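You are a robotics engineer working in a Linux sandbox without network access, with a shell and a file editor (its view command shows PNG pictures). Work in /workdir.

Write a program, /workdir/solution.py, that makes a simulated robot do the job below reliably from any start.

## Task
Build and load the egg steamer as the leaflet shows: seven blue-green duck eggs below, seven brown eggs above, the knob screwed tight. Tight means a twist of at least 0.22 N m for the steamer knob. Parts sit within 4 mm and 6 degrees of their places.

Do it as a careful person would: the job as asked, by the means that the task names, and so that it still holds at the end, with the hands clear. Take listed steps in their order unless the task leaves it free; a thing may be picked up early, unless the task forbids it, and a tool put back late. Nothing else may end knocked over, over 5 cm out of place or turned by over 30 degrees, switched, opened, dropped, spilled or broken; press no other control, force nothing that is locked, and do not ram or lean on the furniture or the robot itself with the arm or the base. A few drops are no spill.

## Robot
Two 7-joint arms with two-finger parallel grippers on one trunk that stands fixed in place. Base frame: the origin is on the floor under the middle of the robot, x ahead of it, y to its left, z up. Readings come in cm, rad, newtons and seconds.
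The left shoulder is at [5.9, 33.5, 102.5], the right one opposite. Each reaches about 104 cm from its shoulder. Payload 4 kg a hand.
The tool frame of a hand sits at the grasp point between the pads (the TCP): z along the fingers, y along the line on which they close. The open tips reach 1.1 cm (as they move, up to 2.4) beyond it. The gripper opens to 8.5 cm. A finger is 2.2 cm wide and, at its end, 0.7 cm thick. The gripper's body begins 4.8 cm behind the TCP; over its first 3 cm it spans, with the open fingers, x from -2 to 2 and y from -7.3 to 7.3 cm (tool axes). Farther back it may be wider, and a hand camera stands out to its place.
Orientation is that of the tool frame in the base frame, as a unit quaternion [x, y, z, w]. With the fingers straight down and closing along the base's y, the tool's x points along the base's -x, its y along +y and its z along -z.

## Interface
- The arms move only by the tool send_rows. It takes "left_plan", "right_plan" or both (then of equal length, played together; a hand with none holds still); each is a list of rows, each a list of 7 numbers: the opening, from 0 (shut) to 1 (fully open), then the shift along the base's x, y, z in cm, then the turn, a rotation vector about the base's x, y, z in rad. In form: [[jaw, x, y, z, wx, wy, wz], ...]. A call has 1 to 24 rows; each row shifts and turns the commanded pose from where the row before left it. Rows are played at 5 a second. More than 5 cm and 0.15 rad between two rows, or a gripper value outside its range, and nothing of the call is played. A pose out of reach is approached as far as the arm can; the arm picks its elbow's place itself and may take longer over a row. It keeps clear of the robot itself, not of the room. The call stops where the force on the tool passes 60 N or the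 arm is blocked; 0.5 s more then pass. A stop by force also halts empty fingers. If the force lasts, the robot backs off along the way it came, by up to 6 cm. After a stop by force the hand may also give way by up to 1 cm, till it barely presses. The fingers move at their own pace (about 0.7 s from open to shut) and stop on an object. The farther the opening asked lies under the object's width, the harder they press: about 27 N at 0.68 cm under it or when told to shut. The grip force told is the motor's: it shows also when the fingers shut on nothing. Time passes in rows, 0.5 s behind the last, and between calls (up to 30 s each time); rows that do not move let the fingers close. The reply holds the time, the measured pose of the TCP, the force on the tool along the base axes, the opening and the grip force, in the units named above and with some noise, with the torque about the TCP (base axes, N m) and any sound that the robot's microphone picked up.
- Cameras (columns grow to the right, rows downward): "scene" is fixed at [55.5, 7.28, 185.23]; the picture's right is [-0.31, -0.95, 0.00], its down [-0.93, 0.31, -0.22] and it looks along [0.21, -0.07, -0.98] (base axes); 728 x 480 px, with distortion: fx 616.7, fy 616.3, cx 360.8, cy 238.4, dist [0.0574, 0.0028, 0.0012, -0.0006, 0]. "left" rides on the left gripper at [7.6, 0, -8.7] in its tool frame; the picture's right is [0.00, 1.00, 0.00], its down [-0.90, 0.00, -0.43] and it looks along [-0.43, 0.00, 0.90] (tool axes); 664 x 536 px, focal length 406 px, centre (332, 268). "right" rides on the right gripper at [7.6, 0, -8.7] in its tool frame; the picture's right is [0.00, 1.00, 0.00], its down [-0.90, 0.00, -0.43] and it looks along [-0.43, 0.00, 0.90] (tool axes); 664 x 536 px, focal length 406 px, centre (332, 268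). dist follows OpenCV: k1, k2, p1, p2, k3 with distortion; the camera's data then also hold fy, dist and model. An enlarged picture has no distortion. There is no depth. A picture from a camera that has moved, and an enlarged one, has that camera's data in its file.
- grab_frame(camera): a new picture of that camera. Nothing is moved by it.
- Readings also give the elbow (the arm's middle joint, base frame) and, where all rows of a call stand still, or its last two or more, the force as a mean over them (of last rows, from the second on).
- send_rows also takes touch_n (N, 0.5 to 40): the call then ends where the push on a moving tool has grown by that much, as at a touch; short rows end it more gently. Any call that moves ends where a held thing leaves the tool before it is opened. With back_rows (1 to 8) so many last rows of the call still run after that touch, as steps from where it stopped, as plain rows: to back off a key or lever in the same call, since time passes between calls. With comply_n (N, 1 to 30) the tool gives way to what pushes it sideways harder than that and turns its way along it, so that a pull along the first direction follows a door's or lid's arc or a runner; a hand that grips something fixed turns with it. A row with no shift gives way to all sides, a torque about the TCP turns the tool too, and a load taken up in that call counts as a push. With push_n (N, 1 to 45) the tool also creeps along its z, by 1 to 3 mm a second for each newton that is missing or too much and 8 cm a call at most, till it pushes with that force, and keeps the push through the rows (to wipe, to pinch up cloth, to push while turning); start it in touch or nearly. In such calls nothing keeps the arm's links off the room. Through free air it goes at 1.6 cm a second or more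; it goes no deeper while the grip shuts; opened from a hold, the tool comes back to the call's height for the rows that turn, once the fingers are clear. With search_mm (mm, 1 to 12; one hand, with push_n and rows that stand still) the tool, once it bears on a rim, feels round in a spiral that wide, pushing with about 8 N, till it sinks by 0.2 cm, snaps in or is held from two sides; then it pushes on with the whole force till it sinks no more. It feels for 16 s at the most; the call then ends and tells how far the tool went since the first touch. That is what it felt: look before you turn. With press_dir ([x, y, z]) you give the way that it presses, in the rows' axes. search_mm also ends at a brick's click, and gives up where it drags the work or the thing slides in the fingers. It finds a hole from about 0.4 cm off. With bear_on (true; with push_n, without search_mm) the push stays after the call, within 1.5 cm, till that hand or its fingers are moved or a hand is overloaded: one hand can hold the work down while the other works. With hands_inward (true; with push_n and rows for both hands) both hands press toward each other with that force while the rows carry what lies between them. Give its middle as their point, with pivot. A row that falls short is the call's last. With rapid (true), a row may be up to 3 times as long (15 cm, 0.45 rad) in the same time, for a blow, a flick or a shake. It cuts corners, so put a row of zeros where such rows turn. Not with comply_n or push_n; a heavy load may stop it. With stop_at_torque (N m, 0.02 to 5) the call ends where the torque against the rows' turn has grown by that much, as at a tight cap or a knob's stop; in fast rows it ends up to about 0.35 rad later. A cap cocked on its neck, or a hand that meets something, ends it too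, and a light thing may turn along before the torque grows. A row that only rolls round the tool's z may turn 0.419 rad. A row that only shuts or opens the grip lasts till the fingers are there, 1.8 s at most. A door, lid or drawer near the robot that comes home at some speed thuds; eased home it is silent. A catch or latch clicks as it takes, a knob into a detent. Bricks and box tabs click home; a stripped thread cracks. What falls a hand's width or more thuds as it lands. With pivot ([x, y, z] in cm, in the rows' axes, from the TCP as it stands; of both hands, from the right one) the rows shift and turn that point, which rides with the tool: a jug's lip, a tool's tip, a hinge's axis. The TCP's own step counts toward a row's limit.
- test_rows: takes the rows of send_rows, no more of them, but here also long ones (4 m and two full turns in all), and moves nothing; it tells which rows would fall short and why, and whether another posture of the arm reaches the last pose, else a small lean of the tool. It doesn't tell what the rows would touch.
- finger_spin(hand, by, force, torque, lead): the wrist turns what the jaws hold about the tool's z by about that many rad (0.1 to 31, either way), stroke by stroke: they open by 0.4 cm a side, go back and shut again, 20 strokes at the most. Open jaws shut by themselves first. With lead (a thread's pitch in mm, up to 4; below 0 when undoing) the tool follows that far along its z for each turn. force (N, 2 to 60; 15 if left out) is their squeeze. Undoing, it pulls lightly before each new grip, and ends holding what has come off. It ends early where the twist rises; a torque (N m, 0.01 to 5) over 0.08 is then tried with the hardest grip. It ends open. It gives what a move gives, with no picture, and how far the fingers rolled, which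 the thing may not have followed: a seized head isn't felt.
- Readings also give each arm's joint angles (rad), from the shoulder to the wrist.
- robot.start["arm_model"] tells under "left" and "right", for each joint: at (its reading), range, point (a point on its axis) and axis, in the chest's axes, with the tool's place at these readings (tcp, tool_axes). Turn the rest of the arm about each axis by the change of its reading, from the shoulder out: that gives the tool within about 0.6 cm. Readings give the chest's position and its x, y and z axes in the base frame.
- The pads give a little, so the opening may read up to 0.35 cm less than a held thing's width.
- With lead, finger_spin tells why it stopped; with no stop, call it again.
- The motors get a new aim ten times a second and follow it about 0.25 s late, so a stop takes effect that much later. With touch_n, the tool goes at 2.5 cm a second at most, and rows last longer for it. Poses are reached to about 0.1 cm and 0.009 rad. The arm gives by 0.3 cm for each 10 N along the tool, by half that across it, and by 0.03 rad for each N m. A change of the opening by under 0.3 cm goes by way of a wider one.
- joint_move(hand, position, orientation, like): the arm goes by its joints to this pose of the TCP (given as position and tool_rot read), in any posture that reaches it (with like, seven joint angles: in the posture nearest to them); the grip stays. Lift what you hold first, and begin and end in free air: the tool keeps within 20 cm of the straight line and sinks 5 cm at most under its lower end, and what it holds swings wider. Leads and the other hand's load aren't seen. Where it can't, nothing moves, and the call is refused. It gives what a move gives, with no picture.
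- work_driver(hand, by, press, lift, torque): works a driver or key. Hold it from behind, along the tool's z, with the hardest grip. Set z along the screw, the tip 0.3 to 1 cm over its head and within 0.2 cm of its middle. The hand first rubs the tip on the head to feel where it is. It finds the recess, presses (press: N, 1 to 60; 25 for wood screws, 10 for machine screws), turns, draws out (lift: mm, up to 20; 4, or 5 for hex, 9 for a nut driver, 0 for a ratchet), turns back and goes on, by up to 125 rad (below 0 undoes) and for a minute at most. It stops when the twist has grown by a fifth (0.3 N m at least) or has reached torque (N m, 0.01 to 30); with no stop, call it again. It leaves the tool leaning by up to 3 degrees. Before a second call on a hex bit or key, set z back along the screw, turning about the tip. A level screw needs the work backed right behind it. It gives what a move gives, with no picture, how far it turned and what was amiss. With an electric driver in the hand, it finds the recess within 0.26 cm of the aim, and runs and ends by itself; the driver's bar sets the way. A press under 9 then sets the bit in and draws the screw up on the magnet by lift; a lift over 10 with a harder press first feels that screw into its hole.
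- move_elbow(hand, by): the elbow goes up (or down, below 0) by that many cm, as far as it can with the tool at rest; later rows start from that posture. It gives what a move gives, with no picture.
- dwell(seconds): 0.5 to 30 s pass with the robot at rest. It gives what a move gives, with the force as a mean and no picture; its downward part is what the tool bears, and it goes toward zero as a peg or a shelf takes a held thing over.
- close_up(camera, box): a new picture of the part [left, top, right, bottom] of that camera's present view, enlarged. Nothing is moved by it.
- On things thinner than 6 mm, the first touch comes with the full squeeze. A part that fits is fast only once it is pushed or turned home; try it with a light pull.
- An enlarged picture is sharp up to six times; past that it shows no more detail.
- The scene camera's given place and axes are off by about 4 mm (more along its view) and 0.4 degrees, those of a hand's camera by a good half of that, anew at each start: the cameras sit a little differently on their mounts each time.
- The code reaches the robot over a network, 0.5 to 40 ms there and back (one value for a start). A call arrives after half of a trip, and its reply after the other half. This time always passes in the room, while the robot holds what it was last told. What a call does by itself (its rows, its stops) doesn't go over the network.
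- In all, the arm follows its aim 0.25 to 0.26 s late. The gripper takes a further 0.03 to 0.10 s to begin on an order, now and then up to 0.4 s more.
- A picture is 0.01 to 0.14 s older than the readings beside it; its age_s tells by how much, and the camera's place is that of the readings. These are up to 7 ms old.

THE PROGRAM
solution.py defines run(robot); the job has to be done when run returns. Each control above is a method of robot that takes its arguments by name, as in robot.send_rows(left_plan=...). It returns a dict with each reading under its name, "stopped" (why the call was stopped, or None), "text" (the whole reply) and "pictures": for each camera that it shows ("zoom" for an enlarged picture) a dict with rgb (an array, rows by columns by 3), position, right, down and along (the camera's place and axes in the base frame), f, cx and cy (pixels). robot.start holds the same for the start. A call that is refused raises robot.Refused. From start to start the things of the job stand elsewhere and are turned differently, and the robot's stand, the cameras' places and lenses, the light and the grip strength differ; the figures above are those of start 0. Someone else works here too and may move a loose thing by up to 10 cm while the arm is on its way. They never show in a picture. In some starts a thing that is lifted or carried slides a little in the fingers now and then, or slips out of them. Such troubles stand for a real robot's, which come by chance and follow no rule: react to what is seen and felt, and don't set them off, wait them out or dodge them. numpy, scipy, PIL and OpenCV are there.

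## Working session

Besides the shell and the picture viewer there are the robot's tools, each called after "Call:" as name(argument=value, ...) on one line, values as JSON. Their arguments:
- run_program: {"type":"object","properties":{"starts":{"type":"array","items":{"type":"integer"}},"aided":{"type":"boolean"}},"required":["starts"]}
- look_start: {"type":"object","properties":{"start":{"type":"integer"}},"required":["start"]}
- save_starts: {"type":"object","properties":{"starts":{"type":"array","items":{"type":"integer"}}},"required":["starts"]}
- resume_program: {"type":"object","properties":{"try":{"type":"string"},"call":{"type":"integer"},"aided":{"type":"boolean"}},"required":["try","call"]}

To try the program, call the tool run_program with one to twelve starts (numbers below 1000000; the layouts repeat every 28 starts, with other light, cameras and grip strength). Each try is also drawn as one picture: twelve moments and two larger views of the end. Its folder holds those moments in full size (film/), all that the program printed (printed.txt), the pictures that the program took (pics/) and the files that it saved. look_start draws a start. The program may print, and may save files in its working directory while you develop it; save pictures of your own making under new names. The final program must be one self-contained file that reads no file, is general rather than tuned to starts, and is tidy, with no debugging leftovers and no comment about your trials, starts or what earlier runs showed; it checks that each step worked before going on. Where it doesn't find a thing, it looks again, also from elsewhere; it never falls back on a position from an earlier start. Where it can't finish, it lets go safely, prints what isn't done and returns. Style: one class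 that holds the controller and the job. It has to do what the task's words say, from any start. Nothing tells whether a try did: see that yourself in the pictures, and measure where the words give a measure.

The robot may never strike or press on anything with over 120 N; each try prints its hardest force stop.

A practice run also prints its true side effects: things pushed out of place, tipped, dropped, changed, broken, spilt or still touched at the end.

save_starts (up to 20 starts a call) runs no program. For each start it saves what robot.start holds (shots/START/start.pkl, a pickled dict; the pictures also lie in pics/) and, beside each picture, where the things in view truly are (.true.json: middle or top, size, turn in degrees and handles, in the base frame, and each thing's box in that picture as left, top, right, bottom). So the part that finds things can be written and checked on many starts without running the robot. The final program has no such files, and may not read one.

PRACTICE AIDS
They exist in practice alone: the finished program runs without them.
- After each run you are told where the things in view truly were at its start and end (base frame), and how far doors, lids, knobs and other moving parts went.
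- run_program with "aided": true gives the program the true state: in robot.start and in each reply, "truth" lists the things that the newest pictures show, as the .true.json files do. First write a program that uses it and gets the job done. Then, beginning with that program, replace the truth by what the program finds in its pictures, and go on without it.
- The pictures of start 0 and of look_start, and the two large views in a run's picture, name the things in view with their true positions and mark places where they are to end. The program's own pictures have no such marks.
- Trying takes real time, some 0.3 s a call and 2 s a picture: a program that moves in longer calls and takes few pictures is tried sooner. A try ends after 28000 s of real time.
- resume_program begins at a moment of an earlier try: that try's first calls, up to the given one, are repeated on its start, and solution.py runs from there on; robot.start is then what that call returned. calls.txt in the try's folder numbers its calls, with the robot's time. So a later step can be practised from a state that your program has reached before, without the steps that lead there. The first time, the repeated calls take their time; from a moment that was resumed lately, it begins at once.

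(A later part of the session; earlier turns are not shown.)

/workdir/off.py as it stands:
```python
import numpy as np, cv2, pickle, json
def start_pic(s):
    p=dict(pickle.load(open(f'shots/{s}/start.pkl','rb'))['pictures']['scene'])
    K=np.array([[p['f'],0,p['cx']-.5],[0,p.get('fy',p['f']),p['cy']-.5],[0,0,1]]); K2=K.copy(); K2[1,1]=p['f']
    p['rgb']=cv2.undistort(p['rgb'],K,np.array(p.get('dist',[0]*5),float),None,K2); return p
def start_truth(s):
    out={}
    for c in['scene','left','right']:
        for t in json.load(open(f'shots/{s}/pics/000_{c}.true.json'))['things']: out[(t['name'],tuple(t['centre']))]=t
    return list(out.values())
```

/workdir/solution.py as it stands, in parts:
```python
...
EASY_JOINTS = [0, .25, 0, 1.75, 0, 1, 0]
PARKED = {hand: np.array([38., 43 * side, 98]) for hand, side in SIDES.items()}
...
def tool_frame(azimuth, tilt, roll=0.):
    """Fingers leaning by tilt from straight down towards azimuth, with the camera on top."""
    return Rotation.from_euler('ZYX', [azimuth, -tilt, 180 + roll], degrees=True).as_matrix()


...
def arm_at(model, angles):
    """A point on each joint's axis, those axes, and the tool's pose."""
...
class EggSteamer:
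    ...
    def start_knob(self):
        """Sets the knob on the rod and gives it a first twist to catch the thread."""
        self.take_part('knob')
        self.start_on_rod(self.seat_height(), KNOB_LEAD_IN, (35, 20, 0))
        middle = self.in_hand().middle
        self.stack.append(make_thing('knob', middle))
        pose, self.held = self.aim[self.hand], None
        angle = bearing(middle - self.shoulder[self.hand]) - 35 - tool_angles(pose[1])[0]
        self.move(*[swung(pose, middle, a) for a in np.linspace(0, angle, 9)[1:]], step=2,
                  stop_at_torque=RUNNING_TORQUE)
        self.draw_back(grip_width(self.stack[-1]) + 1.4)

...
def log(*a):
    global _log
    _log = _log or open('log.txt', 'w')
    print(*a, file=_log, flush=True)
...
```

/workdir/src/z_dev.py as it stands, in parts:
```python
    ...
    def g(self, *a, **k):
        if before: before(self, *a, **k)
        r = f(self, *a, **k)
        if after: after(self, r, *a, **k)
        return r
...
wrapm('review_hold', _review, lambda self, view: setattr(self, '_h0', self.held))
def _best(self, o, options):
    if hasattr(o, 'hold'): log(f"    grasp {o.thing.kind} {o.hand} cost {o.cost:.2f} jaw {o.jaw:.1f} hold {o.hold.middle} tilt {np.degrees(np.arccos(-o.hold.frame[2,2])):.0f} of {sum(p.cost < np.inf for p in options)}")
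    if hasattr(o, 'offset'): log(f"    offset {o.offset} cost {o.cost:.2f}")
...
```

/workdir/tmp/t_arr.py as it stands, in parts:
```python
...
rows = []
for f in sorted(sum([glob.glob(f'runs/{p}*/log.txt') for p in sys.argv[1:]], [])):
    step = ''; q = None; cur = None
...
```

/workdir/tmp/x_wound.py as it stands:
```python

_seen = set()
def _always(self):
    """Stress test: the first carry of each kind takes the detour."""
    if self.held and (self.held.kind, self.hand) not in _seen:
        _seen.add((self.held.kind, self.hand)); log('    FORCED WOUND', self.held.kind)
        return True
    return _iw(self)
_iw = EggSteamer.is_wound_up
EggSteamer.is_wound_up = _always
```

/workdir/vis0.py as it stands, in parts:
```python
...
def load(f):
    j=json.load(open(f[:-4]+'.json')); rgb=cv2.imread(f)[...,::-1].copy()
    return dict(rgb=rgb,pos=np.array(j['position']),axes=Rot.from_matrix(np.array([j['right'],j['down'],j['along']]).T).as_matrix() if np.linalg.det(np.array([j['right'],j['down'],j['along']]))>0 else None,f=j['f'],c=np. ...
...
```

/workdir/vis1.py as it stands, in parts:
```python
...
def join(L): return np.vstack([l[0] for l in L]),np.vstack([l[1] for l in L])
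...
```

Call:
run_program(starts=[208,230,256], aided=true)

```text
start 208: the program crashed; ended at 19 s after 8 calls; force stops 0; side effects: none; picture: runs/046_start208/film.png
truly, at the start (base frame, cm): steamer foot middle [74.1, 7.3, 83.1], turned -89.0 degrees; short spacer middle [54.5, -8.8, 75.1], turned 33.0 degrees; duck egg middle [58.1, 40.8, 77.8], turned 9.0 degrees; duck egg middle [58.1, 34.6, 77.8], turned -9.0 degrees; duck egg middle [58.1, 28.4, 77.8], turned 9.0 degrees; duck egg middle [58.1, 22.2, 77.8], turned 24.0 degrees; duck egg middle [63.7, 37.7, 77.9], turned 6.0 degrees; duck egg middle [63.7, 31.5, 77.8], turned 180.0 degrees; duck egg middle [63.7, 25.3, 77.9], turned -6.0 degrees; egg plate middle [79.5, 29.5, 75.0], turned -90.0 degrees; long spacer middle [51.3, 11.5, 76.7], turned 110.0 degrees; hen egg middle [59.0, -16.1, 77.4], turned 92.0 degrees; hen egg middle [59.2, -22.3, 77.5], turned -41.0 degrees; hen egg middle [59.4, -28.5, 77.5], turned 45.0 degrees; hen egg middle [59.6, -34.7, 77.4], turned -144.0 degrees; hen egg middle [64.7, -19.0, 77.5], turned 22.0 degrees
truly, at the end (base frame, cm): steamer foot middle [74.1, 7.3, 83.1], turned -89.0 degrees; short spacer middle [54.5, -8.8, 75.1], turned 33.0 degrees; duck egg middle [58.1, 40.8, 77.8], turned 9.0 degrees; duck egg middle [58.1, 34.6, 77.8], turned -9.0 degrees; duck egg middle [58.1, 28.4, 77.8], turned 9.0 degrees; duck egg middle [58.1, 22.2, 77.8], turned 24.0 degrees; duck egg middle [63.7, 37.7, 77.9], turned 6.0 degrees; duck egg middle [63.7, 31.5, 77.8], turned 180.0 degrees; duck egg middle [63.7, 25.3, 77.9], turned -6.0 degrees; egg plate middle [79.5, 29.5, 75.0], turned -90.0 degrees; long spacer middle [51.3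, 11.5, 76.7], turned 110.0 degrees; hen egg middle [59.0, -16.1, 77.4], turned 92.0 degrees; hen egg middle [59.2, -22.3, 77.5], turned -41.0 degrees; hen egg middle [59.4, -28.5, 77.5], turned 45.0 degrees; hen egg middle [59.6, -34.7, 77.4], turned -144.0 degrees; hen egg middle [64.7, -19.0, 77.5], turned 22.0 degrees
Traceback (most recent call last):
  File "solution.py", line 1765, in run
    try: job.do_job()
         ~~~~~~~~~~^^
  File "solution.py", line 1655, in do_job
    self.do_step()
    ~~~~~~~~~~~~^^
  File "solution.py", line 1633, in do_step
    self.survey(['plate'])
    ~~~~~~~~~~~^^^^^^^^^^^
  File "solution.py", line 1684, in g
    r = f(self, *a, **k)
  File "solution.py", line 1261, in survey
    for views in self.overviews():
                 ~~~~~~~~~~~~~~^^
  File "solution.py", line 1140, in overviews
    self.go_to_best([lookout], only_to_look=True)
    ~~~~~~~~~~~~~~~^^^^^^^^^^^^^^^^^^^^^^^^^^^^^^
  File "solution.py", line 1685, in g
    if after: after(self, r, *a, **k)
              ~~~~~^^^^^^^^^^^^^^^^^^
TypeError: _best() got an unexpected keyword argument 'only_to_look'

start 230: the program crashed; ended at 16 s after 6 calls; force stops 0; side effects: none; picture: runs/046_start230/film.png
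truly, at the start (base frame, cm): steamer foot middle [80.0, 5.0, 83.1], turned -90.0 degrees; short spacer middle [63.0, -4.4, 75.9], turned 81.0 degrees; duck egg middle [60.9, 40.1, 77.8], turned 9.0 degrees; duck egg middle [60.9, 33.9, 77.8], turned -9.0 degrees; duck egg middle [60.9, 27.7, 77.8], turned 9.0 degrees; duck egg middle [60.9, 21.5, 77.8], turned 24.0 degrees; duck egg middle [66.5, 37.0, 77.9], turned 7.0 degrees; duck egg middle [66.5, 30.8, 77.8], turned -180.0 degrees; duck egg middle [66.5, 24.6, 77.9], turned -6.0 degrees; egg plate middle [85.8, 35.6, 75.0], turned 27.0 degrees; long spacer middle [67.0, 3.9, 76.7], turned 110.0 degrees; hen egg middle [63.3, -16.3, 77.4], turned 88.0 degrees; hen egg middle [63.1, -22.5, 77.5], turned -44.0 degrees; hen egg middle [63.0, -28.7, 77.5], turned 42.0 degrees; hen egg middle [62.8, -34.9, 77.4], turned -148.0 degrees; hen egg middle [68.8, -19.5, 77.5], turned 18.0 degrees
truly, at the end (base frame, cm): steamer foot middle [80.0, 5.0, 83.1], turned -90.0 degrees; short spacer middle [63.0, -4.4, 75.9], turned 81.0 degrees; duck egg middle [60.9, 40.1, 77.8], turned 9.0 degrees; duck egg middle [60.9, 33.9, 77.8], turned -9.0 degrees; duck egg middle [60.9, 27.7, 77.8], turned 9.0 degrees; duck egg middle [60.9, 21.5, 77.8], turned 24.0 degrees; duck egg middle [66.5, 37.0, 77.9], turned 7.0 degrees; duck egg middle [66.5, 30.8, 77.8], turned -180.0 degrees; duck egg middle [66.5, 24.6, 77.9], turned -6.0 degrees; egg plate middle [85.8, 35.6, 75.0], turned 27.0 degrees; long spacer middle [67.0, 3.9, 76.7], turned 110.0 degrees; hen egg middle [63.3, -16.3, 77.4], turned 88.0 degrees; hen egg middle [63.1, -22.5, 77.5], turned -44.0 degrees; hen egg middle [63.0, -28.7, 77.5], turned 42.0 degrees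; hen egg middle [62.8, -34.9, 77.4], turned -148.0 degrees; hen egg middle [68.8, -19.5, 77.5], turned 18.0 degrees
Traceback (most recent call last):
  File "solution.py", line 1765, in run
    try: job.do_job()
         ~~~~~~~~~~^^
  File "solution.py", line 1655, in do_job
    self.do_step()
    ~~~~~~~~~~~~^^
  File "solution.py", line 1633, in do_step
    self.survey(['plate'])
    ~~~~~~~~~~~^^^^^^^^^^^
  File "solution.py", line 1684, in g
    r = f(self, *a, **k)
  File "solution.py", line 1261, in survey
    for views in self.overviews():
                 ~~~~~~~~~~~~~~^^
  File "solution.py", line 1140, in overviews
    self.go_to_best([lookout], only_to_look=True)
    ~~~~~~~~~~~~~~~^^^^^^^^^^^^^^^^^^^^^^^^^^^^^^
  File "solution.py", line 1685, in g
    if after: after(self, r, *a, **k)
              ~~~~~^^^^^^^^^^^^^^^^^^
TypeError: _best() got an unexpected keyword argument 'only_to_look'

start 256: the program crashed; ended at 20 s after 8 calls; force stops 0; side effects: none; picture: runs/046_start256/film.png
truly, at the start (base frame, cm): steamer foot middle [76.3, 8.9, 83.1], turned -94.0 degrees; short spacer middle [61.0, 6.1, 75.9], turned -43.0 degrees; duck egg middle [57.7, 45.9, 77.8], turned 9.0 degrees; duck egg middle [57.7, 39.7, 77.8], turned -9.0 degrees; duck egg middle [57.7, 33.5, 77.8], turned 9.0 degrees; duck egg middle [57.7, 27.3, 77.8], turned 24.0 degrees; duck egg middle [63.3, 42.8, 77.9], turned 6.0 degrees; duck egg middle [63.3, 36.6, 77.8], turned 180.0 degrees; duck egg middle [63.3, 30.4, 77.9], turned -6.0 degrees; egg plate middle [82.7, 33.7, 75.0], turned -72.0 degrees; long spacer middle [53.1, 15.9, 74.9], turned -88.0 degrees; hen egg middle [60.5, -7.9, 77.4], turned 88.0 degrees; hen egg middle [60.3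, -14.1, 77.5], turned -45.0 degrees; hen egg middle [60.1, -20.3, 77.5], turned 41.0 degrees; hen egg middle [59.9, -26.5, 77.4], turned -148.0 degrees; hen egg middle [66.0, -11.2, 77.5], turned 18.0 degrees
truly, at the end (base frame, cm): steamer foot middle [76.3, 8.9, 83.1], turned -94.0 degrees; short spacer middle [61.0, 6.1, 75.9], turned -43.0 degrees; duck egg middle [57.7, 45.9, 77.8], turned 9.0 degrees; duck egg middle [57.7, 39.7, 77.8], turned -9.0 degrees; duck egg middle [57.7, 33.5, 77.8], turned 9.0 degrees; duck egg middle [57.7, 27.3, 77.8], turned 24.0 degrees; duck egg middle [63.3, 42.8, 77.9], turned 6.0 degrees; duck egg middle [63.3, 36.6, 77.8], turned 180.0 degrees; duck egg middle [63.3, 30.4, 77.9], turned -6.0 degrees; egg plate middle [82.7, 33.7, 75.0], turned -72.0 degrees; long spacer middle [53.1, 15.9, 74.9], turned -88.0 degrees; hen egg middle [60.5, -7.9, 77.4], turned 88.0 degrees; hen egg middle [60.3, -14.1, 77.5], turned -45.0 degrees; hen egg middle [60.1, -20.3, 77.5], turned 41.0 degrees; hen egg middle [59.9, -26.5, 77.4], turned -148.0 degrees; hen egg middle [66.0, -11.2, 77.5], turned 18.0 degrees
Traceback (most recent call last):
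  File "solution.py", line 1765, in run
    try: job.do_job()
         ~~~~~~~~~~^^
  File "solution.py", line 1655, in do_job
    self.do_step()
    ~~~~~~~~~~~~^^
  File "solution.py", line 1633, in do_step
    self.survey(['plate'])
    ~~~~~~~~~~~^^^^^^^^^^^
  File "solution.py", line 1684, in g
    r = f(self, *a, **k)
  File "solution.py", line 1261, in survey
    for views in self.overviews():
                 ~~~~~~~~~~~~~~^^
  File "solution.py", line 1140, in overviews
    self.go_to_best([lookout], only_to_look=True)
    ~~~~~~~~~~~~~~~^^^^^^^^^^^^^^^^^^^^^^^^^^^^^^
  File "solution.py", line 1685, in g
    if after: after(self, r, *a, **k)
              ~~~~~^^^^^^^^^^^^^^^^^^
TypeError: _best() got an unexpected keyword argument 'only_to_look'
```

```bash
cd /workdir && sed -i 's/def _best(self, o, options):/def _best(self, o, options, **k):/' src/z_dev.py && ./mk tmp/x_wound.py
```

```text
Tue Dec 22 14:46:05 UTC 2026
```

Call:
run_program(starts=[208,230,256], aided=true)

```text
start 208: the program ran to its end; ended at 1216 s after 673 calls; force stops 0; side effects: none; picture: runs/047_start208/film.png
truly, at the start (base frame, cm): steamer foot middle [74.1, 7.3, 83.1], turned -89.0 degrees; short spacer middle [54.5, -8.8, 75.1], turned 33.0 degrees; duck egg middle [58.1, 40.8, 77.8], turned 9.0 degrees; duck egg middle [58.1, 34.6, 77.8], turned -9.0 degrees; duck egg middle [58.1, 28.4, 77.8], turned 9.0 degrees; duck egg middle [58.1, 22.2, 77.8], turned 24.0 degrees; duck egg middle [63.7, 37.7, 77.9], turned 6.0 degrees; duck egg middle [63.7, 31.5, 77.8], turned 180.0 degrees; duck egg middle [63.7, 25.3, 77.9], turned -6.0 degrees; egg plate middle [79.5, 29.5, 75.0], turned -90.0 degrees; long spacer middle [51.3, 11.5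, 76.7], turned 110.0 degrees; hen egg middle [59.0, -16.1, 77.4], turned 92.0 degrees; hen egg middle [59.2, -22.3, 77.5], turned -41.0 degrees; hen egg middle [59.4, -28.5, 77.5], turned 45.0 degrees; hen egg middle [59.6, -34.7, 77.4], turned -144.0 degrees; hen egg middle [64.7, -19.0, 77.5], turned 22.0 degrees
truly, at the end (base frame, cm): steamer foot middle [74.1, 7.3, 83.1], turned -89.0 degrees; duck egg middle [71.2, 1.1, 78.7], turned -164.0 degrees; duck egg middle [77.0, 1.2, 78.7], turned -151.0 degrees; duck egg middle [79.4, 11.5, 78.7], turned 140.0 degrees; duck egg middle [74.0, 14.1, 78.7], turned -83.0 degrees; duck egg middle [68.7, 11.5, 78.7], turned 90.0 degrees; duck egg middle [67.5, 5.7, 78.7], turned -178.0 degrees; duck egg middle [80.7, 5.8, 78.7], turned -64.0 degrees; egg plate middle [74.1, 7.3, 78.0], turned -180.0 degrees; long spacer middle [74.1, 7.3, 81.7], turned 21.0 degrees; hen egg middle [77.1, 1.1, 85.8], turned 77.0 degrees; hen egg middle [80.8, 5.7, 85.8], turned 19.0 degrees; hen egg middle [74.2, 14.0, 85.8], turned 174.0 degrees; hen egg middle [68.9, 11.5, 85.8], turned -86.0 degrees; hen egg middle [79.5, 11.4, 85.9], turned 148.0 degrees; hen egg middle [67.5, 5.8, 85.8], turned 120.0 degrees
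The steamer is built.

start 230: the program ran to its end; ended at 1184 s after 668 calls; force stops 0; side effects: none; picture: runs/047_start230/film.png
truly, at the start (base frame, cm): steamer foot middle [80.0, 5.0, 83.1], turned -90.0 degrees; short spacer middle [63.0, -4.4, 75.9], turned 81.0 degrees; duck egg middle [60.9, 40.1, 77.8], turned 9.0 degrees; duck egg middle [60.9, 33.9, 77.8], turned -9.0 degrees; duck egg middle [60.9, 27.7, 77.8], turned 9.0 degrees; duck egg middle [60.9, 21.5, 77.8], turned 24.0 degrees; duck egg middle [66.5, 37.0, 77.9], turned 7.0 degrees; duck egg middle [66.5, 30.8, 77.8], turned -180.0 degrees; duck egg middle [66.5, 24.6, 77.9], turned -6.0 degrees; egg plate middle [85.8, 35.6, 75.0], turned 27.0 degrees; long spacer middle [67.0, 3.9, 76.7], turned 110.0 degrees; hen egg middle [63.3, -16.3, 77.4], turned 88.0 degrees; hen egg middle [63.1, -22.5, 77.5], turned -44.0 degrees; hen egg middle [63.0, -28.7, 77.5], turned 42.0 degrees; hen egg middle [62.8, -34.9, 77.4], turned -148.0 degrees; hen egg middle [68.8, -19.5, 77.5], turned 18.0 degrees
truly, at the end (base frame, cm): steamer foot middle [80.0, 5.0, 83.1], turned -90.0 degrees; short spacer middle [80.0, 5.0, 75.9], turned 118.0 degrees; duck egg middle [83.1, -1.1, 78.7], turned -76.0 degrees; duck egg middle [77.2, -1.2, 78.7], turned -60.0 degrees; duck egg middle [85.2, 9.4, 78.7], turned 133.0 degrees; duck egg middle [79.8, 11.8, 78.7], turned 136.0 degrees; duck egg middle [74.5, 9.1, 78.7], turned 163.0 degrees; duck egg middle [73.4, 3.3, 78.7], turned -106.0 degrees; duck egg middle [86.6, 3.7, 78.7], turned -31.0 degrees; egg plate middle [80.0, 5.0, 78.0], turned -76.0 degrees; hen egg middle [77.1, -1.1, 85.8], turned -95.0 degrees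; hen egg middle [83.0, -1.0, 85.8], turned -119.0 degrees; hen egg middle [85.2, 9.4, 85.8], turned 129.0 degrees; hen egg middle [79.8, 11.9, 85.8], turned -176.0 degrees; hen egg middle [86.6, 3.7, 85.8], turned -21.0 degrees; hen egg middle [74.6, 9.2, 85.8], turned 123.0 degrees
The steamer is built.

start 256: the program ran to its end; ended at 1443 s after 804 calls; force stops 0; side effects: none; picture: runs/047_start256/film.png
truly, at the start (base frame, cm): steamer foot middle [76.3, 8.9, 83.1], turned -94.0 degrees; short spacer middle [61.0, 6.1, 75.9], turned -43.0 degrees; duck egg middle [57.7, 45.9, 77.8], turned 9.0 degrees; duck egg middle [57.7, 39.7, 77.8], turned -9.0 degrees; duck egg middle [57.7, 33.5, 77.8], turned 9.0 degrees; duck egg middle [57.7, 27.3, 77.8], turned 24.0 degrees; duck egg middle [63.3, 42.8, 77.9], turned 6.0 degrees; duck egg middle [63.3, 36.6, 77.8], turned 180.0 degrees; duck egg middle [63.3, 30.4, 77.9], turned -6.0 degrees; egg plate middle [82.7, 33.7, 75.0], turned -72.0 degrees; long spacer middle [53.1, 15.9, 74.9], turned -88.0 degrees; hen egg middle [60.5, -7.9, 77.4], turned 88.0 degrees; hen egg middle [60.3, -14.1, 77.5], turned -45.0 degrees; hen egg middle [60.1, -20.3, 77.5], turned 41.0 degrees; hen egg middle [59.9, -26.5, 77.4], turned -148.0 degrees; hen egg middle [66.0, -11.2, 77.5], turned 18.0 degrees
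truly, at the end (base frame, cm): steamer foot middle [76.3, 8.8, 83.1], turned -94.0 degrees; short spacer middle [76.3, 8.9, 75.9], turned 76.0 degrees; duck egg middle [73.6, 2.6, 78.7], turned 175.0 degrees; duck egg middle [79.5, 2.9, 78.7], turned -175.0 degrees; duck egg middle [81.3, 13.4, 78.7], turned -67.0 degrees; duck egg middle [75.9, 15.6, 78.8], turned 86.0 degrees; duck egg middle [70.7, 12.8, 78.7], turned 55.0 degrees; duck egg middle [69.7, 7.0, 78.7], turned -53.0 degrees; duck egg middle [82.9, 7.6, 78.8], turned 9.0 degrees; egg plate middle [76.2, 8.9, 78.0], turned -126.0 degrees; long spacer middle [76.3, 8.9, 81.7], turned 81.0 degrees; hen egg middle [79.4, 2.8, 85.8], turned -114.0 degrees; hen egg middle [76.1, 15.6, 85.8], turned -36.0 degrees; hen egg middle [81.5, 13.2, 85.9], turned 3.0 degrees; hen egg middle [83.0, 7.5, 85.8], turned 85.0 degrees; hen egg middle [70.9, 12.9, 85.8], turned -74.0 degrees
Setback: the knob does not go onto the rod.
The steamer is built.
```

```bash
cd /workdir && for r in runs/047*; do echo $r; awk '/^STEP/{s=$2" "$3" "$4} /OFF|WOUND|NO WAY/{print s, $0}' $r/log.txt | sed 's/  */ /g' | cut -c1-150; done; Q=1 W=250 ./lg 047_start256 "knob" '1,70'
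```

```text
runs/047_start208
 NO WAY right [ 38. -43. 98.] [ 0. -0. -0.]
short spacer 0 FORCED WOUND short spacer
plate 1 t=254.5 FORCED WOUND plate
duck egg 2 FORCED WOUND duck egg
long spacer 9 FORCED WOUND long spacer
plate 10 t=570.5 FORCED WOUND plate
hen egg 11 FORCED WOUND hen egg
sleeve 18 t=842.0 FORCED WOUND sleeve
knob 19 t=891.9 FORCED WOUND knob
runs/047_start230
short spacer 0 FORCED WOUND short spacer
plate 1 t=238.3 FORCED WOUND plate
duck egg 2 FORCED WOUND duck egg
long spacer 9 FORCED WOUND long spacer
plate 10 t=548.9 FORCED WOUND plate
plate 10 t=548.9 OFF 0.32 [ 0.04 0.19 -0.25] ['travel', 'follow']
hen egg 11 FORCED WOUND hen egg
hen egg 11 OFF 0.28 [-0.19 0.07 0.2 ] ['travel', 'follow']
hen egg 11 OFF 0.26 [ 0.26 0.05 -0.03] ['travel', 'follow']
hen egg 17 WOUND hen egg [ 0.88 0.87 1.03 1.4 1.85 -0.97 -2.07]
hen egg 17 OFF 0.26 [ 0.12 -0.15 0.17] ['travel', 'follow']
sleeve 18 t=847.8 FORCED WOUND sleeve
knob 19 t=893.5 FORCED WOUND knob
knob 19 t=893.5 OFF 0.41 [-0.17 0.13 -0.35] ['start_knob', 'draw_back']
runs/047_start256
 NO WAY right [ 38. -43. 98.] [ 0. -0. -0.]
 NO WAY left [45.3 16.56 84.76] [25.51 65. -0. ]
short spacer 0 FORCED WOUND short spacer
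plate 1 t=252.4 FORCED WOUND plate
duck egg 2 WOUND None [ 0.18 0.78 -0.56 1.82 -1.91 -1.09 0.74]
duck egg 2 FORCED WOUND duck egg
long spacer 9 FORCED WOUND long spacer
plate 10 t=588.4 FORCED WOUND plate
hen egg 11 FORCED WOUND hen egg
sleeve 18 t=861.0 FORCED WOUND sleeve
knob 19 t=908.1 FORCED WOUND knob
knob 19 t=908.1 WOUND knob [ 0.23 0.83 -0.02 1.16 2.28 -0.81 -1.71]
knob 19 t=908.1 WOUND knob [ 0.28 0.83 0.07 1.16 2.22 -0.84 -1.7 ]
knob 19 t=908.1 NO WAY left [45.04 16.57 84.76] [25.44 65. -0. ]
knob 19 t=1149.7 OFF 0.33 [ 0.07 -0.29 0.14] ['start_knob', 'draw_back']
STEP knob 19 t=908.1 wall=476 call=533
 t=915.4 r n=19 [49.51 17.12 79.8 ] [35. 54. 1.] F[-0.2, -0.3, 0.3] T[0.0, -0.02, -0.01] w5.18 q[ 1.6 1.2 1. 2. 0.4 -0.6 -1.3] e[ 6. 6. 119.] 
 grasp knob right cost -2.17 jaw 5.1 hold [-0.57 0. 1.52] tilt 45 of 55
 view 77
 find knob score 0.65 at [53.9 20.7 75.01] d [-0.05 0.06 0. ] turn [ 0. -0. -3.24]
 t=920.1 r n=15 [53.2 20.13 76.34] [36. 54. 1.] F[0.1, 0.1, 1.0] T[-0.01, 0.0, -0.03] w5.18 q[ 1.5 1.3 0.9 1.8 0.4 -0.6 -1.3] e[ 9. 7. 114.] touch_n: 4 
 t=921.2 r n=1 [53.2 20.13 76.34] [36. 54. 1.] F[0.1, 0.1, 0.6] T[0.01, 0.0, 0.0] w3.54 q[ 1.5 1.3 0.9 1.8 0.4 -0.6 -1.3] e[ 9. 7. 114.] 
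 t=922.7 r n=5 [53.25 20.13 79.41] [36. 54. 1.] F[-0.1, 0.2, 0.4] T[0.02, 0.0, -0.02] w3.54 q[ 1.5 1.2 0.9 1.8 0.4 -0.5 -1.3] e[ 9. 6. 118.] 
 t=925.8 r n=11 [72.77 1.05 95.93] [66. 45. -0.] F[-0.3, -0.3, -0.1] T[0.01, 0.01, 0.0] w3.54 q[ 0.6 0.9 0.9 1.2 1.6 -1.2 -1.5] e[ 34. -13. 126.] 
 FORCED WOUND knob
 t=930.0 r n=17 [ 38.14 -42.98 98.06] [ 0. -0. 0.] F[0.5, 0.0, -0.4] T[-0.01, 0.02, -0.01] w3.52 q[ 0.8 0.6 1.7 2. 2.5 -1.3 -2.1] e[ 23. -17. 137.] 
 t=935.1 joint r n=0 [ 66.85 -26.14 109.31] [ 42. 45. -18.] F[0.8, -0.1, 0.3] T[-0.04, 0.0, 0.05] w3.52 q[ 0.1 0.2 0.1 1.8 2.5 -0.4 -2. ] e[ 16. -33. 143.] hand: right 
 t=936.2 move_ r n=0 [ 66.84 -26.16 109.27] [ 42. 45. -18.] F[-0.1, 0.2, -0.5] T[-0.02, -0.01, 0.0] w3.52 q[ 0.1 0.2 0.1 1.8 2.5 -0.4 -2. ] e[ 16. -33. 143.] hand: right, by: 25 [right hand out of reach, approached as far as the arm can: row 1]
 t=938.2 r n=7 [ 54.34 -33.52 104.37] [ 24. 25. -10.] F[0.1, 0.5, -0.4] T[-0.03, -0.02, -0.02] w3.52 q[ 0.3 0.1 0.4 1.9 3. -0.7 -2.6] e[ 11. -32. 144.] 
 t=939.0 move_ r n=0 [ 54.37 -33.51 104.36] [ 24. 25. -11.] F[0.0, -0.5, 0.4] T[0.01, -0.01, -0.01] w3.52 q[ 0.3 0.1 0.4 1.9 3. -0.7 -2.6] e[ 11. -32. 144.] hand: right, by: 25 [right hand out of reach, approached as far as the arm can: row 1]
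 t=941.0 r n=7 [ 42.19 -40.66 99.59] [ 6. 6. -3.] F[-0.2, 0.1, -0.1] T[0.03, -0.02, 0.01] w3.52 q[ 0.4 0.1 0.7 1.9 3.1 -1. -2.7] e[ 12. -32. 144.] 
 t=942.3 r n=4 [ 37.97 -43.06 97.93] [ 0. -0. 0.] F[0.0, -0.1, 0.1] T[-0.04, 0.06, -0.01] w3.52 q[ 0.3 0.2 0.7 1.9 3. -1.1 -2.7] e[ 13. -32. 144.] 
 t=943.4 move_ r n=0 [ 37.97 -43.04 98.03] [ 0. -0. 0.] F[0.6, 0.5, -0.1] T[0.0, 0.01, 0.02] w3.52 q[ 0.3 0.2 0.7 1.9 3. -1.1 -2.7] e[ 13. -31. 144.] hand: right, by: 25 [right hand out of reach, approached as far as the arm can: row 1]
 t=945.2 r n=6 [ 46.7 -32.03 97.57] [17. 11. 0.] F[-0.5, 0.8, -0.3] T[-0.02, 0.01, 0.0] w3.52 q[ 0.4 0.2 0.6 1.9 2.9 -0.9 -2.6] e[ 14. -30. 144.] 
 t=948.5 r n=14 [72.83 1.05 96.12] [66. 45. 0.] F[-0.1, -0.5, -0.1] T[0.0, -0.02, 0.0] w3.52 q[ 0.2 0.8 -0.1 1.2 2.3 -0.8 -1.7] e[ 36. -27. 131.] 
 view 78
 hold knob [-0.55 0. 1.51] score 0.80 -> d [-0.02 -0.05 -0.22] turn [0.01 0.14 0.01]
 view 79
 find rod score 0.84 at [76.24 8.84 83.13] d [ 0.01 -0. 0. ] turn [ 0. -0. 0.]
 t=952.5 r n=6 [76.13 8.42 95.3 ] [66. 45. -0.] F[0.5, -0.4, 0.9] T[0.0, -0.03, -0.03] w3.52 q[ 0.3 1. 0. 0.9 2.3 -0.8 -1.9] e[ 39. -22. 126.] 
 t=954.3 r n=10 [76.08 8.45 94.37] [66. 45. -0.] F[-0.6, -0.2, 1.0] T[0.11, -0.09, 0.01] w3.52 q[ 0.3 1. 0. 0.9 2.3 -0.8 -1.9] e[ 39. -22. 126.] touch_n: 2.5 [STOP 6 ce]
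 t=961.3 r n=3 [76.07 8.43 94.34] [67. 46. -1.] F[-0.4, -0.6, -0.2] T[0.1, -0.05, 0.02] w3.52 q[ 0.3 1. 0. 0.9 2.3 -0.8 -1.9] e[ 39. -22. 126.] push_n: 4, search_mm: 3, press_dir: [0, 0, -1] [the right tool went since the first touch: [-0.01, -0.02, 
 t=962.5 r n=7 [76.07 8.43 94.34] [67. 46. -1.] F[-0.1, 0.4, 0.8] T[0.07, -0.07, 0.01] w3.52 q[ 0.3 1. 0. 0.9 2.3 -0.8 -1.9] e[ 39. -22. 126.] touch_n: 2.5 [STOP 3 ce]
 t=968.0 r n=3 [76.05 8.42 94.33] [68. 46. -2.] F[0.1, 1.3, 0.5] T[0.08, -0.01, 0.01] w3.52 q[ 0.3 1. 0. 0.9 2.3 -0.8 -1.8] e[ 39. -22. 126.] push_n: 4, search_mm: 3, press_dir: [0, 0, -1] [the right tool went since the first touch: [-0.02, 0.0, -0.0
 t=969.5 r n=5 [75.99 8.46 96.71] [68. 46. -1.] F[0.6, -0.4, -1.4] T[0.01, -0.02, 0.0] w3.52 q[ 0.4 1. 0. 0.9 2.3 -0.9 -1.9] e[ 38. -22. 127.] 
 t=971.6 r n=6 [72.91 1.14 95.88] [66. 45. -0.] F[-0.6, -0.3, -0.6] T[0.0, -0.01, -0.01] w3.52 q[ 0.2 0.8 -0. 1.2 2.3 -0.8 -1.7] e[ 36. -26. 131.] 
 WOUND knob [ 0.23 0.83 -0.02 1.16 2.28 -0.81 -1.71]
 t=972.7 move_ r n=0 [72.91 1.16 95.91] [66. 45. -0.] F[-0.7, 0.9, -0.3] T[-0.01, 0.0, 0.01] w3.52 q[ 0.2 0.8 -0. 1.2 2.3 -0.8 -1.7] e[ 36. -26. 131.] hand: right, by: 25 [right hand out of reach, approached as far as the arm can: row 1]
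 t=976.3 r n=15 [ 43.25 -36.5 97.72] [10. 7. -0.] F[-0.4, 0.7, 0.0] T[0.05, -0.03, -0.03] w3.52 q[ 0.5 0.2 0.7 1.9 3. -1. -2.7] e[ 13. -30. 144.] 
 t=977.8 r n=5 [ 38. -42.89 97.94] [-0. -0. -0.] F[-0.3, 0.1, -0.3] T[0.02, -0.03, 0.0] w3.52 q[ 0.4 0.2 0.8 2. 3. -1.1 -2.7] e[ 13. -31. 144.] 
 t=980.7 joint r n=0 [ 67.61 -31.54 109.03] [ 28. 44. -18.] F[-0.8, -0.9, 0.1] T[-0.02, -0.02, -0.02] w3.52 q[ 0.1 0.2 0.1 1.8 2.9 -0.3 -2.6] e[ 16. -32. 143.] hand: right 
 t=981.8 move_ r n=0 [ 67.58 -31.56 109.06] [ 28. 44. -18.] F[0.3, 0.3, 0.2] T[-0.04, 0.0, 0.01] w3.52 q[ 0.1 0.2 0.1 1.8 2.9 -0.3 -2.6] e[ 16. -32. 143.] hand: right, by: 25 [right hand out of reach, approached as far as the arm can: row 1]
 t=983.4 r n=5 [ 61.79 -33.86 106.92] [ 23. 36. -14.] F[-0.5, -0.6, -0.7] T[0.01, -0.01, 0.0] w3.52 q[ 0.4 0.2 0.4 1.8 2.9 -0.5 -2.6] e[ 14. -31. 144.] 
 t=984.2 move_ r n=0 [ 61.8 -33.87 106.89] [ 23. 36. -14.] F[-0.5, -0.4, 0.1] T[0.0, 0.0, 0.0] w3.52 q[ 0.4 0.2 0.4 1.8 2.9 -0.5 -2.6] e[ 14. -31. 144.] hand: right, by: 25 [right hand out of reach, approached as far as the arm can: row 1]
 t=986.1 r n=7 [ 48.99 -38.84 102.14] [10. 17. -7.] F[-0.4, -0.1, 0.1] T[0.0, -0.02, -0.02] w3.52 q[ 0.9 0.2 1.2 1.9 2.9 -0.9 -2.6] e[ 12. -27. 144.] 
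 t=987.8 move_ r n=0 [ 49.02 -38.81 102.13] [10. 17. -6.] F[0.4, 1.2, 0.2] T[-0.02, -0.01, -0.01] w3.52 q[ 0.5 0.1 0.8 1.9 3. -0.9 -2.7] e[ 12. -30. 144.] hand: right, by: 25 [right hand out of reach, approached as far as the arm can: row 1]
 t=989.5 r n=6 [ 38.53 -42.9 98.25] [ 0. 1. -0.] F[-0.2, -0.7, -0.8] T[-0.02, -0.01, -0.01] w3.52 q[ 0.4 0.2 0.8 1.9 3. -1.1 -2.7] e[ 13. -31. 144.] 
 t=990.3 r n=1 [ 38.01 -43.07 98.11] [-0. 0. 0.] F[0.3, 0.4, 0.5] T[-0.03, -0.03, -0.01] w3.52 q[ 0.4 0.2 0.8 2. 3. -1.1 -2.7] e[ 13. -31. 144.] 
 t=991.4 move_ r n=0 [ 38.02 -43.05 98.09] [-0. 0. 0.] F[-0.8, -0.2, 0.2] T[0.01, 0.01, -0.01] w3.52 q[ 0.4 0.2 0.8 2. 3. -1.1 -2.7] e[ 13. -31. 144.] hand: right, by: 25 [right hand out of reach, approached as far as the arm can: row 1]
 t=993.1 r n=6 [ 46.78 -31.91 97.44] [17. 11. -0.] F[0.0, 0.2, -0.1] T[0.01, 0.01, 0.02] w3.52 q[ 0.5 0.2 0.6 1.9 2.9 -0.9 -2.6] e[ 14. -29. 144.] 
 t=996.6 r n=14 [73.03 1.27 95.96] [66. 45. -0.] F[-0.4, 0.1, 0.1] T[0.01, 0.03, -0.01] w3.52 q[ 0.2 0.8 0. 1.2 2.3 -0.8 -1.7] e[ 36. -26. 131.] 
 view 80
 hold knob [-0.57 -0.05 1.29] score 0.87 -> d [-0. 0.02 -0.04] turn [-0.07 0.13 -0.07]
 view 81
 find rod score 0.83 at [76.24 8.84 83.13] d [-0. 0. 0.] turn [ 0. -0. 0.]
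 t=1000.5 r n=6 [76.04 8.46 95.2 ] [66. 45. -1.] F[-0.5, -0.1, 0.1] T[-0.01, 0.02, -0.02] w3.52 q[ 0.4 1. 0.1 0.9 2.3 -0.9 -1.9] e[ 39. -21. 126.] 
 t=1002.1 r n=10 [76.07 8.46 94.38] [67. 45. -1.] F[0.1, 0.0, 1.0] T[0.11, -0.04, 0.0] w3.52 q[ 0.4 1. 0.1 0.9 2.3 -0.8 -1.9] e[ 39. -21. 126.] touch_n: 2.5 [STOP 5 ce]
 t=1015.1 r n=3 [76.07 8.42 94.34] [67. 46. -0.] F[0.0, 0.0, 1.1] T[0.07, -0.03, -0.03] w3.52 q[ 0.4 1. 0.1 0.9 2.2 -0.9 -1.8] e[ 39. -21. 126.] push_n: 4, search_mm: 3, press_dir: [0, 0, -1] [the right tool went since the first touch: [0.01, -0.04, 
 t=1016.2 r n=7 [76.07 8.42 94.34] [67. 46. -0.] F[-0.7, -0.5, 1.0] T[0.06, -0.04, 0.01] w3.52 q[ 0.4 1. 0.1 0.9 2.2 -0.9 -1.8] e[ 39. -21. 126.] touch_n: 2.5 [STOP 3 ce]
 t=1021.7 r n=3 [76.04 8.38 94.32] [67. 46. -0.] F[0.7, 1.2, 0.7] T[0.1, -0.03, -0.01] w3.52 q[ 0.4 1. 0.1 0.9 2.2 -0.8 -1.8] e[ 39. -21. 126.] push_n: 4, search_mm: 3, press_dir: [0, 0, -1] [the right tool went since the first touch: [-0.02, -0.02, 
 t=1023.2 r n=5 [76.01 8.37 96.64] [68. 46. -1.] F[0.2, 0.5, -0.1] T[0.0, -0.02, -0.03] w3.52 q[ 0.4 1. 0.1 0.9 2.2 -0.9 -1.8] e[ 38. -21. 127.] 
 t=1025.3 r n=6 [72.95 1.27 95.93] [66. 44. -0.] F[0.3, 0.5, -0.7] T[0.0, 0.0, -0.03] w3.52 q[ 0.3 0.8 0.1 1.2 2.2 -0.8 -1.7] e[ 36. -25. 131.] 
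 WOUND knob [ 0.28 0.83 0.07 1.16 2.22 -0.84 -1.7 ]
 t=1026.4 move_ r n=0 [72.95 1.3 95.96] [66. 44. -0.] F[-0.1, -0.2, -0.8] T[-0.01, -0.01, 0.05] w3.52 q[ 0.3 0.8 0.1 1.2 2.2 -0.8 -1.7] e[ 36. -25. 131.] hand: right, by: 25 [right hand out of reach, approached as far as the arm can: row 1]
 t=1030.1 r n=15 [ 43.05 -36.49 97.62] [10. 7. 0.] F[0.2, -0.1, -0.7] T[0.02, -0.01, -0.01] w3.52 q[ 0.6 0.2 0.8 2. 2.9 -1. -2.6] e[ 13. -29. 144.] 
 t=1031.6 r n=5 [ 37.94 -42.95 97.92] [-0. 0. -0.] F[-0.6, -0.2, 0.7] T[-0.02, -0.02, -0.02] w3.52 q[ 0.5 0.2 0.9 2. 3. -1.1 -2.6] e[ 13. -30. 144.] 
 t=1034.5 joint r n=0 [ 67.64 -31.47 109.1 ] [ 29. 44. -18.] F[0.8, 0.2, -1.1] T[-0.01, 0.0, -0.07] w3.52 q[ 0.1 0.2 0.1 1.8 2.9 -0.3 -2.6] e[ 16. -33. 143.] hand: right 
 t=1035.6 move_ r n=0 [ 67.63 -31.49 109.12] [ 28. 44. -18.] F[0.6, -0.1, 0.1] T[-0.03, 0.0, -0.01] w3.52 q[ 0.1 0.2 0.1 1.8 2.9 -0.3 -2.6] e[ 16. -33. 143.] hand: right, by: 25 [right hand out of reach, approached as far as the arm can: row 1]
 t=1037.3 r n=5 [ 61.91 -33.76 106.99] [ 23. 36. -14.] F[0.6, -0.5, -0.3] T[0.05, 0.02, -0.01] w3.52 q[ 0.4 0.2 0.5 1.8 2.9 -0.5 -2.6] e[ 14. -30. 143.] 
 t=1038.1 move_ r n=0 [ 61.91 -33.73 106.95] [ 23. 36. -14.] F[-0.3, -0.5, -0.1] T[-0.03, -0.02, 0.0] w3.52 q[ 0.4 0.2 0.5 1.8 2.9 -0.5 -2.6] e[ 14. -30. 143.] hand: right, by: 25 [right hand out of reach, approached as far as the arm can: row 1]
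 t=1040.0 r n=7 [ 48.99 -38.69 102.11] [11. 16. -7.] F[-0.2, -0.1, -0.7] T[0.0, -0.04, 0.02] w3.52 q[ 0.9 0.2 1.2 1.9 2.9 -0.9 -2.6] e[ 12. -27. 143.] 
 t=1041.6 move_ r n=0 [ 49.01 -38.68 102.12] [11. 17. -7.] F[-0.4, -0.4, -0.7] T[-0.03, 0.0, 0.02] w3.52 q[ 0.6 0.1 0.8 1.9 3. -0.9 -2.7] e[ 12. -30. 144.] hand: right, by: 25 [right hand out of reach, approached as far as the arm can: row 1]
 t=1043.3 r n=6 [ 38.46 -42.8 98.12] [ 1. 1. -0.] F[-0.9, -0.4, -0.3] T[0.02, -0.01, -0.02] w3.52 q[ 0.5 0.2 0.9 2. 3. -1.1 -2.6] e[ 13. -30. 144.] 
 t=1044.0 r n=1 [ 38.02 -42.94 97.98] [-0. 0. 0.] F[0.1, -0.8, -0.2] T[-0.02, 0.01, -0.01] w3.52 q[ 0.4 0.2 0.9 2. 3. -1.1 -2.6] e[ 13. -30. 144.] 
 t=1045.2 move_ r n=0 [ 38.02 -42.94 97.97] [0. 0. 0.] F[-0.2, 0.7, -0.7] T[0.01, -0.02, -0.01] w3.52 q[ 0.4 0.2 0.9 2. 3. -1.1 -2.6] e[ 14. -31. 144.] hand: right, by: 25 [right hand out of reach, approached as far as the arm can: row 1]
```

```bash
cd /workdir && grep "S knob" runs/047_start256/log.txt; grep -h "tri knob" runs/047_start256/log.txt | head -8; cat > tmp/t_knob.py <<'EOF'
import re, glob, sys, numpy as np
from lib import *
import solution as S
num = lambda s: np.array(s.replace(',', ' ').split(), float)
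for f in sorted(sum([glob.glob(f'runs/{p}*/log.txt') for p in sys.argv[1:]], [])):
    hold = None; out = []; sk = ''
    for l in open(f):
        if l.startswith('    S knob'): sk = ' '.join(l.split()[-7:])
        if l.startswith('STEP') or 'stop_at_torque' in l or l.startswith('TROUBLE'): hold = None
        m = re.match(r'    hold knob \[([^\]]*)\] score (\S+) -> d \[([^\]]*)\]', l)
        if m: hold = num(m.group(1)) + num(m.group(3)); out.append(f'| d{num(m.group(3))[2]:.2f}')
        m = re.search(r'n=\d+ \[([^\]]*)\] \[([^\]]*)\] F\[([^\]]*)\] T\[([^\]]*)\]', l)
        if m and hold is not None and ('touch_n' in l or 'search' in l):
            p, a, F, T = map(num, m.groups())
            z = (p + S.tool_frame(*a) @ hold)[2] - 1.15
            out.append(f"{'S' if 'search' in l else 't'}{92.25 - z:.2f}(T{np.hypot(*T[:2]):.2f})")
    if out: print(f.split('/')[1][:3], f.split('/')[1][9:], sk[:5], 'lean', sk.split()[-3], ' '.join(out)[:150])
EOF
./py tmp/t_knob.py 029 03 04
```

```text
    S knob [53.95 20.64 75.01] yaw -0 lean 8.9 score 0.79
    S knob [53.89 20.56 75.15] yaw -137 lean 0.0 score 0.78
      tri knob 0.0 0.76 -> [53.95 20.64 75.01] lean 8.9 score 0.79
      tri knob 25.0 0.70 -> [53.94 20.64 75.01] lean 8.9 score 0.77
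      tri knob 90.0 0.37 -> [54.43 21.11 74.94] lean 79.8 score 0.29
      tri knob 0.0 0.72 -> [53.89 20.56 75.15] lean 0.0 score 0.78
      tri knob 25.0 0.69 -> [53.89 20.56 75.15] lean 0.0 score 0.75
      tri knob 90.0 0.40 -> [53.79 20.45 75.24] lean 68.9 score 0.41
029 141 75.15 lean 0.0 | d-0.05 t0.08(T0.03) S0.52(T0.04)
030 143 75.15 lean 0.0 | d-0.07 t0.01(T0.01) S0.45(T0.04)
030 151 75.15 lean 0.0 | d-0.05 t0.46(T0.04) S0.50(T0.08)
031 168 75.95 lean 0.0 | d-0.17 t-0.12(T0.03) S0.43(T0.09)
031 169 ] yaw lean 0.0 | d0.04 t0.61(T0.06) S0.62(T0.06)
031 170 75.95 lean 0.0 | d-0.05 t0.40(T0.21) S0.52(T0.04)
031 171 75.15 lean 0.0 | d-0.01 t0.47(T0.07) S0.50(T0.11)
031 173 75.15 lean 0.0 | d-0.03 t0.49(T0.03) S0.50(T0.38)
031 174 75.15 lean 0.0 | d-0.02 t0.11(T0.04) S0.54(T0.03)
032 175 75.15 lean 0.0 | d0.11 t0.64(T0.07) S0.64(T0.04)
032 178 92.94 lean 0.0 | d0.00 t-0.17(T0.04) S0.46(T0.08)
036 197 75.15 lean 0.0 | d-0.10 t-0.11(T0.02) S0.43(T0.03)
036 200 75.15 lean 0.0 | d0.02 t-0.11(T0.03) S0.48(T0.04)
036 204 75.43 lean 33.9 | d0.12 t0.54(T0.03) S0.71(T0.03)
036 205 75.15 lean 0.0 | d-0.03 t0.47(T0.05) S0.48(T0.01)
036 206 75.22 lean 0.9 | d-0.02 t0.52(T0.06) S0.52(T0.04)
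036 207 92.43 lean 0.0 | d-0.10 t-0.02(T0.04) S0.44(T0.21)
036 208 75.95 lean 0.0 | d-0.09 t-0.11(T0.04) S0.45(T0.05)
036 209 75.25 lean 4.9 | d-0.13 t-0.09(T0.03) S0.44(T0.04)
038 228 ] yaw lean 19.8 | d0.01
038 229 75.07 lean 6.1 | d-0.06 | d-0.13 t-0.09(T0.01) S-0.05(T0.02) t-0.06(T0.05) S-0.03(T0.03) | d0.00 t-0.09(T0.04) S-0.06(T0.00) t-0.06(T0.01) S-0.03(T0.07) | d0.01 t-0.
038 233 75.15 lean 0.0 | d-0.10 t-0.04(T0.04) S0.47(T0.03)
038 235 75.15 lean 0.0 | d-0.03 t-0.13(T0.01) S0.44(T0.02)
039 252 75.95 lean 0.0 | d0.04 t0.08(T0.02) S0.51(T0.08)
039 253 75.15 lean 0.0 | d-0.04 t0.49(T0.08) S0.49(T0.03)
039 254 75.95 lean 0.0 | d-0.00 t0.51(T0.02) S0.52(T0.05)
039 255 75.15 lean 0.0 | d-0.11 t0.49(T0.04) S0.50(T0.09)
039 256 75.15 lean 0.0 | d-0.08 t-0.00(T0.01) S0.45(T0.09)
039 259 75.16 lean 1.7 | d-0.04 t0.51(T0.04) S0.51(T0.04)
039 261 75.15 lean 0.0 | d-0.03 t0.52(T0.07) S0.53(T0.19)
039 262 75.15 lean 0.0 | d-0.05 t-0.03(T0.01) S0.53(T0.15)
043 14 92.83 lean 0.0 | d0.05 t0.10(T0.02) S0.58(T0.06)
043 18 75.17 lean 1.5 | d0.04 t0.09(T0.03) S0.56(T0.20)
047 208 75.95 lean 0.0 | d-0.08 t-0.02(T0.04) S0.46(T0.06)
047 230 75.15 lean 0.0 | d0.07 t0.52(T0.05) S0.53(T0.08)
047 256 75.15 lean 0.0 | d-0.22 t0.35(T0.14) S0.37(T0.11) t0.37(T0.10) S0.38(T0.08) | d-0.04 t0.31(T0.12) S0.34(T0.08) t0.34(T0.07) S0.36(T0.10) | d0.01 t-0.06(T0.00) S0.35(
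```

```bash
cd /workdir && cat > tmp/t_unt.py <<'EOF'
import re, glob, sys, numpy as np
ok = []; bad = []
for f in sorted(sum([glob.glob(f'runs/{p}*/log.txt') for p in sys.argv[1:]], [])):
    L = [l for l in open(f) if ' q[' in l]
    for a, b in zip(L, L[1:]):
        if a.split()[1] == 'joint':
            p = np.array(re.search(r'n=\d+ \[([^\]]*)\]', a).group(1).split(), float)
            if abs(p[0] - 38) > 2:
                q = re.search(r' q\[([^\]]*)\]', a).group(1).split()[4:]
                w = re.search(r' w(\S+) g(\S+)', a).groups()
                (ok if b.split()[1] == 'joint' else bad).append((a.split()[2], *q, 'g' + w[1]))
print(len(ok), len(bad)); print('ok', sorted(set(' '.join(o[:4]) for o in ok))); print('bad', [' '.join(b) for b in bad])
EOF
./py tmp/t_unt.py 036 037 038 039 04; grep -n "joint_move" runs/047_start256/calls.txt | sed -n '28,40p'; sed -n 545,560p runs/047_start256/calls.txt
```

```text
12 5
ok ['l -2.5 -0.4 2.8', 'l 2.4 -0.4 -1.9', 'l 2.4 -0.5 -1.8', 'l 2.5 -0.4 -2.1', 'l 2.7 -0.4 -2.3', 'l 2.8 -0.3 -2.4', 'r -2.5 -0.4 2.7', 'r 2.3 -0.5 -1.7', 'r 2.4 -0.4 -1.9', 'r 2.6 -0.4 -2.2', 'r 2.8 -0.3 -2.4']
bad ['l -2.6 -0.4 2.9 g33.4', 'r 2.6 -0.4 -2.1 g17.5', 'r 2.5 -0.4 -2. g29.4', 'r 2.9 -0.3 -2.6 g28.0', 'r 2.9 -0.3 -2.6 g28.1']
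545 935.1 s joint_move
546 935.4 s test_rows
547 936.2 s move_elbow
548 938.2 s send_rows
549 939.0 s move_elbow
550 941.0 s send_rows
551 942.3 s send_rows
552 942.6 s test_rows
553 943.4 s move_elbow
554 945.2 s send_rows
555 948.5 s send_rows
556 949.5 s dwell
557 949.5 s close_up
558 950.7 s dwell
559 950.7 s close_up
560 952.5 s send_rows
```

```bash
cd /workdir && cat > tmp/x_flip.py <<'EOF'

import pickle
def run(robot):
    np.set_printoptions(precision=2, suppress=True)
    start = pickle.loads(MODEL)
    arm = dict(robot.start.get('arm_model', start)['right'], chest=robot.start['chest position'])
    q0 = np.array(robot.start['right_joint angles']); print(q0)
    def go(like, pose=None):
        pose = pose or arm_at(arm, like)[2]
        try:
            r = robot.joint_move(hand='right', position=pose[0].tolist(), like=list(map(float, like)), orientation=Rotation.from_matrix(pose[1]).as_quat().tolist())
            print('ok', np.array(like), '->', r['t'], r['right_joint angles'], r['right_position'], r['right_gripper_width'])
            return np.array(r['right_joint angles'])
        except robot.Refused as e:
            print('refused', np.array(like), e)
    park = (PARKED['right'], tool_frame(0, 0))
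    go(EASY_JOINTS, park)
    q = go([*EASY_JOINTS[:4], *(q0[4:] * [1, .3, 1])])
    go(EASY_JOINTS, park)
    go([*EASY_JOINTS[:4], 0, .3, 0])
    go(EASY_JOINTS, park)
    for wrist in ([2.9, -.3, -2.6], [0, .3, 0], [-3., -.3, 2.9], [-3, -1.1, 2.9], [-3, -.33, 2.9], [0, .3, 0], [1.8, .5, -3], [1.8, 1.6, -3], [1.8, .48, -3], [0, .3, 0], [2.9, -.1, -2.6], [0, .1, 0]):
        go([*EASY_JOINTS[:4], *wrist])
    go(EASY_JOINTS, park)
EOF
./py -c "
import pickle, glob
st = pickle.load(open(glob.glob('shots/*/start.pkl')[0], 'rb'))
open('tmp/x_model.py', 'w').write('\nMODEL = %r\n' % pickle.dumps(st['arm_model']))"
cat src/[a-w]_*.py tmp/x_model.py tmp/x_flip.py > solution.py
```

```text
(no output)
```

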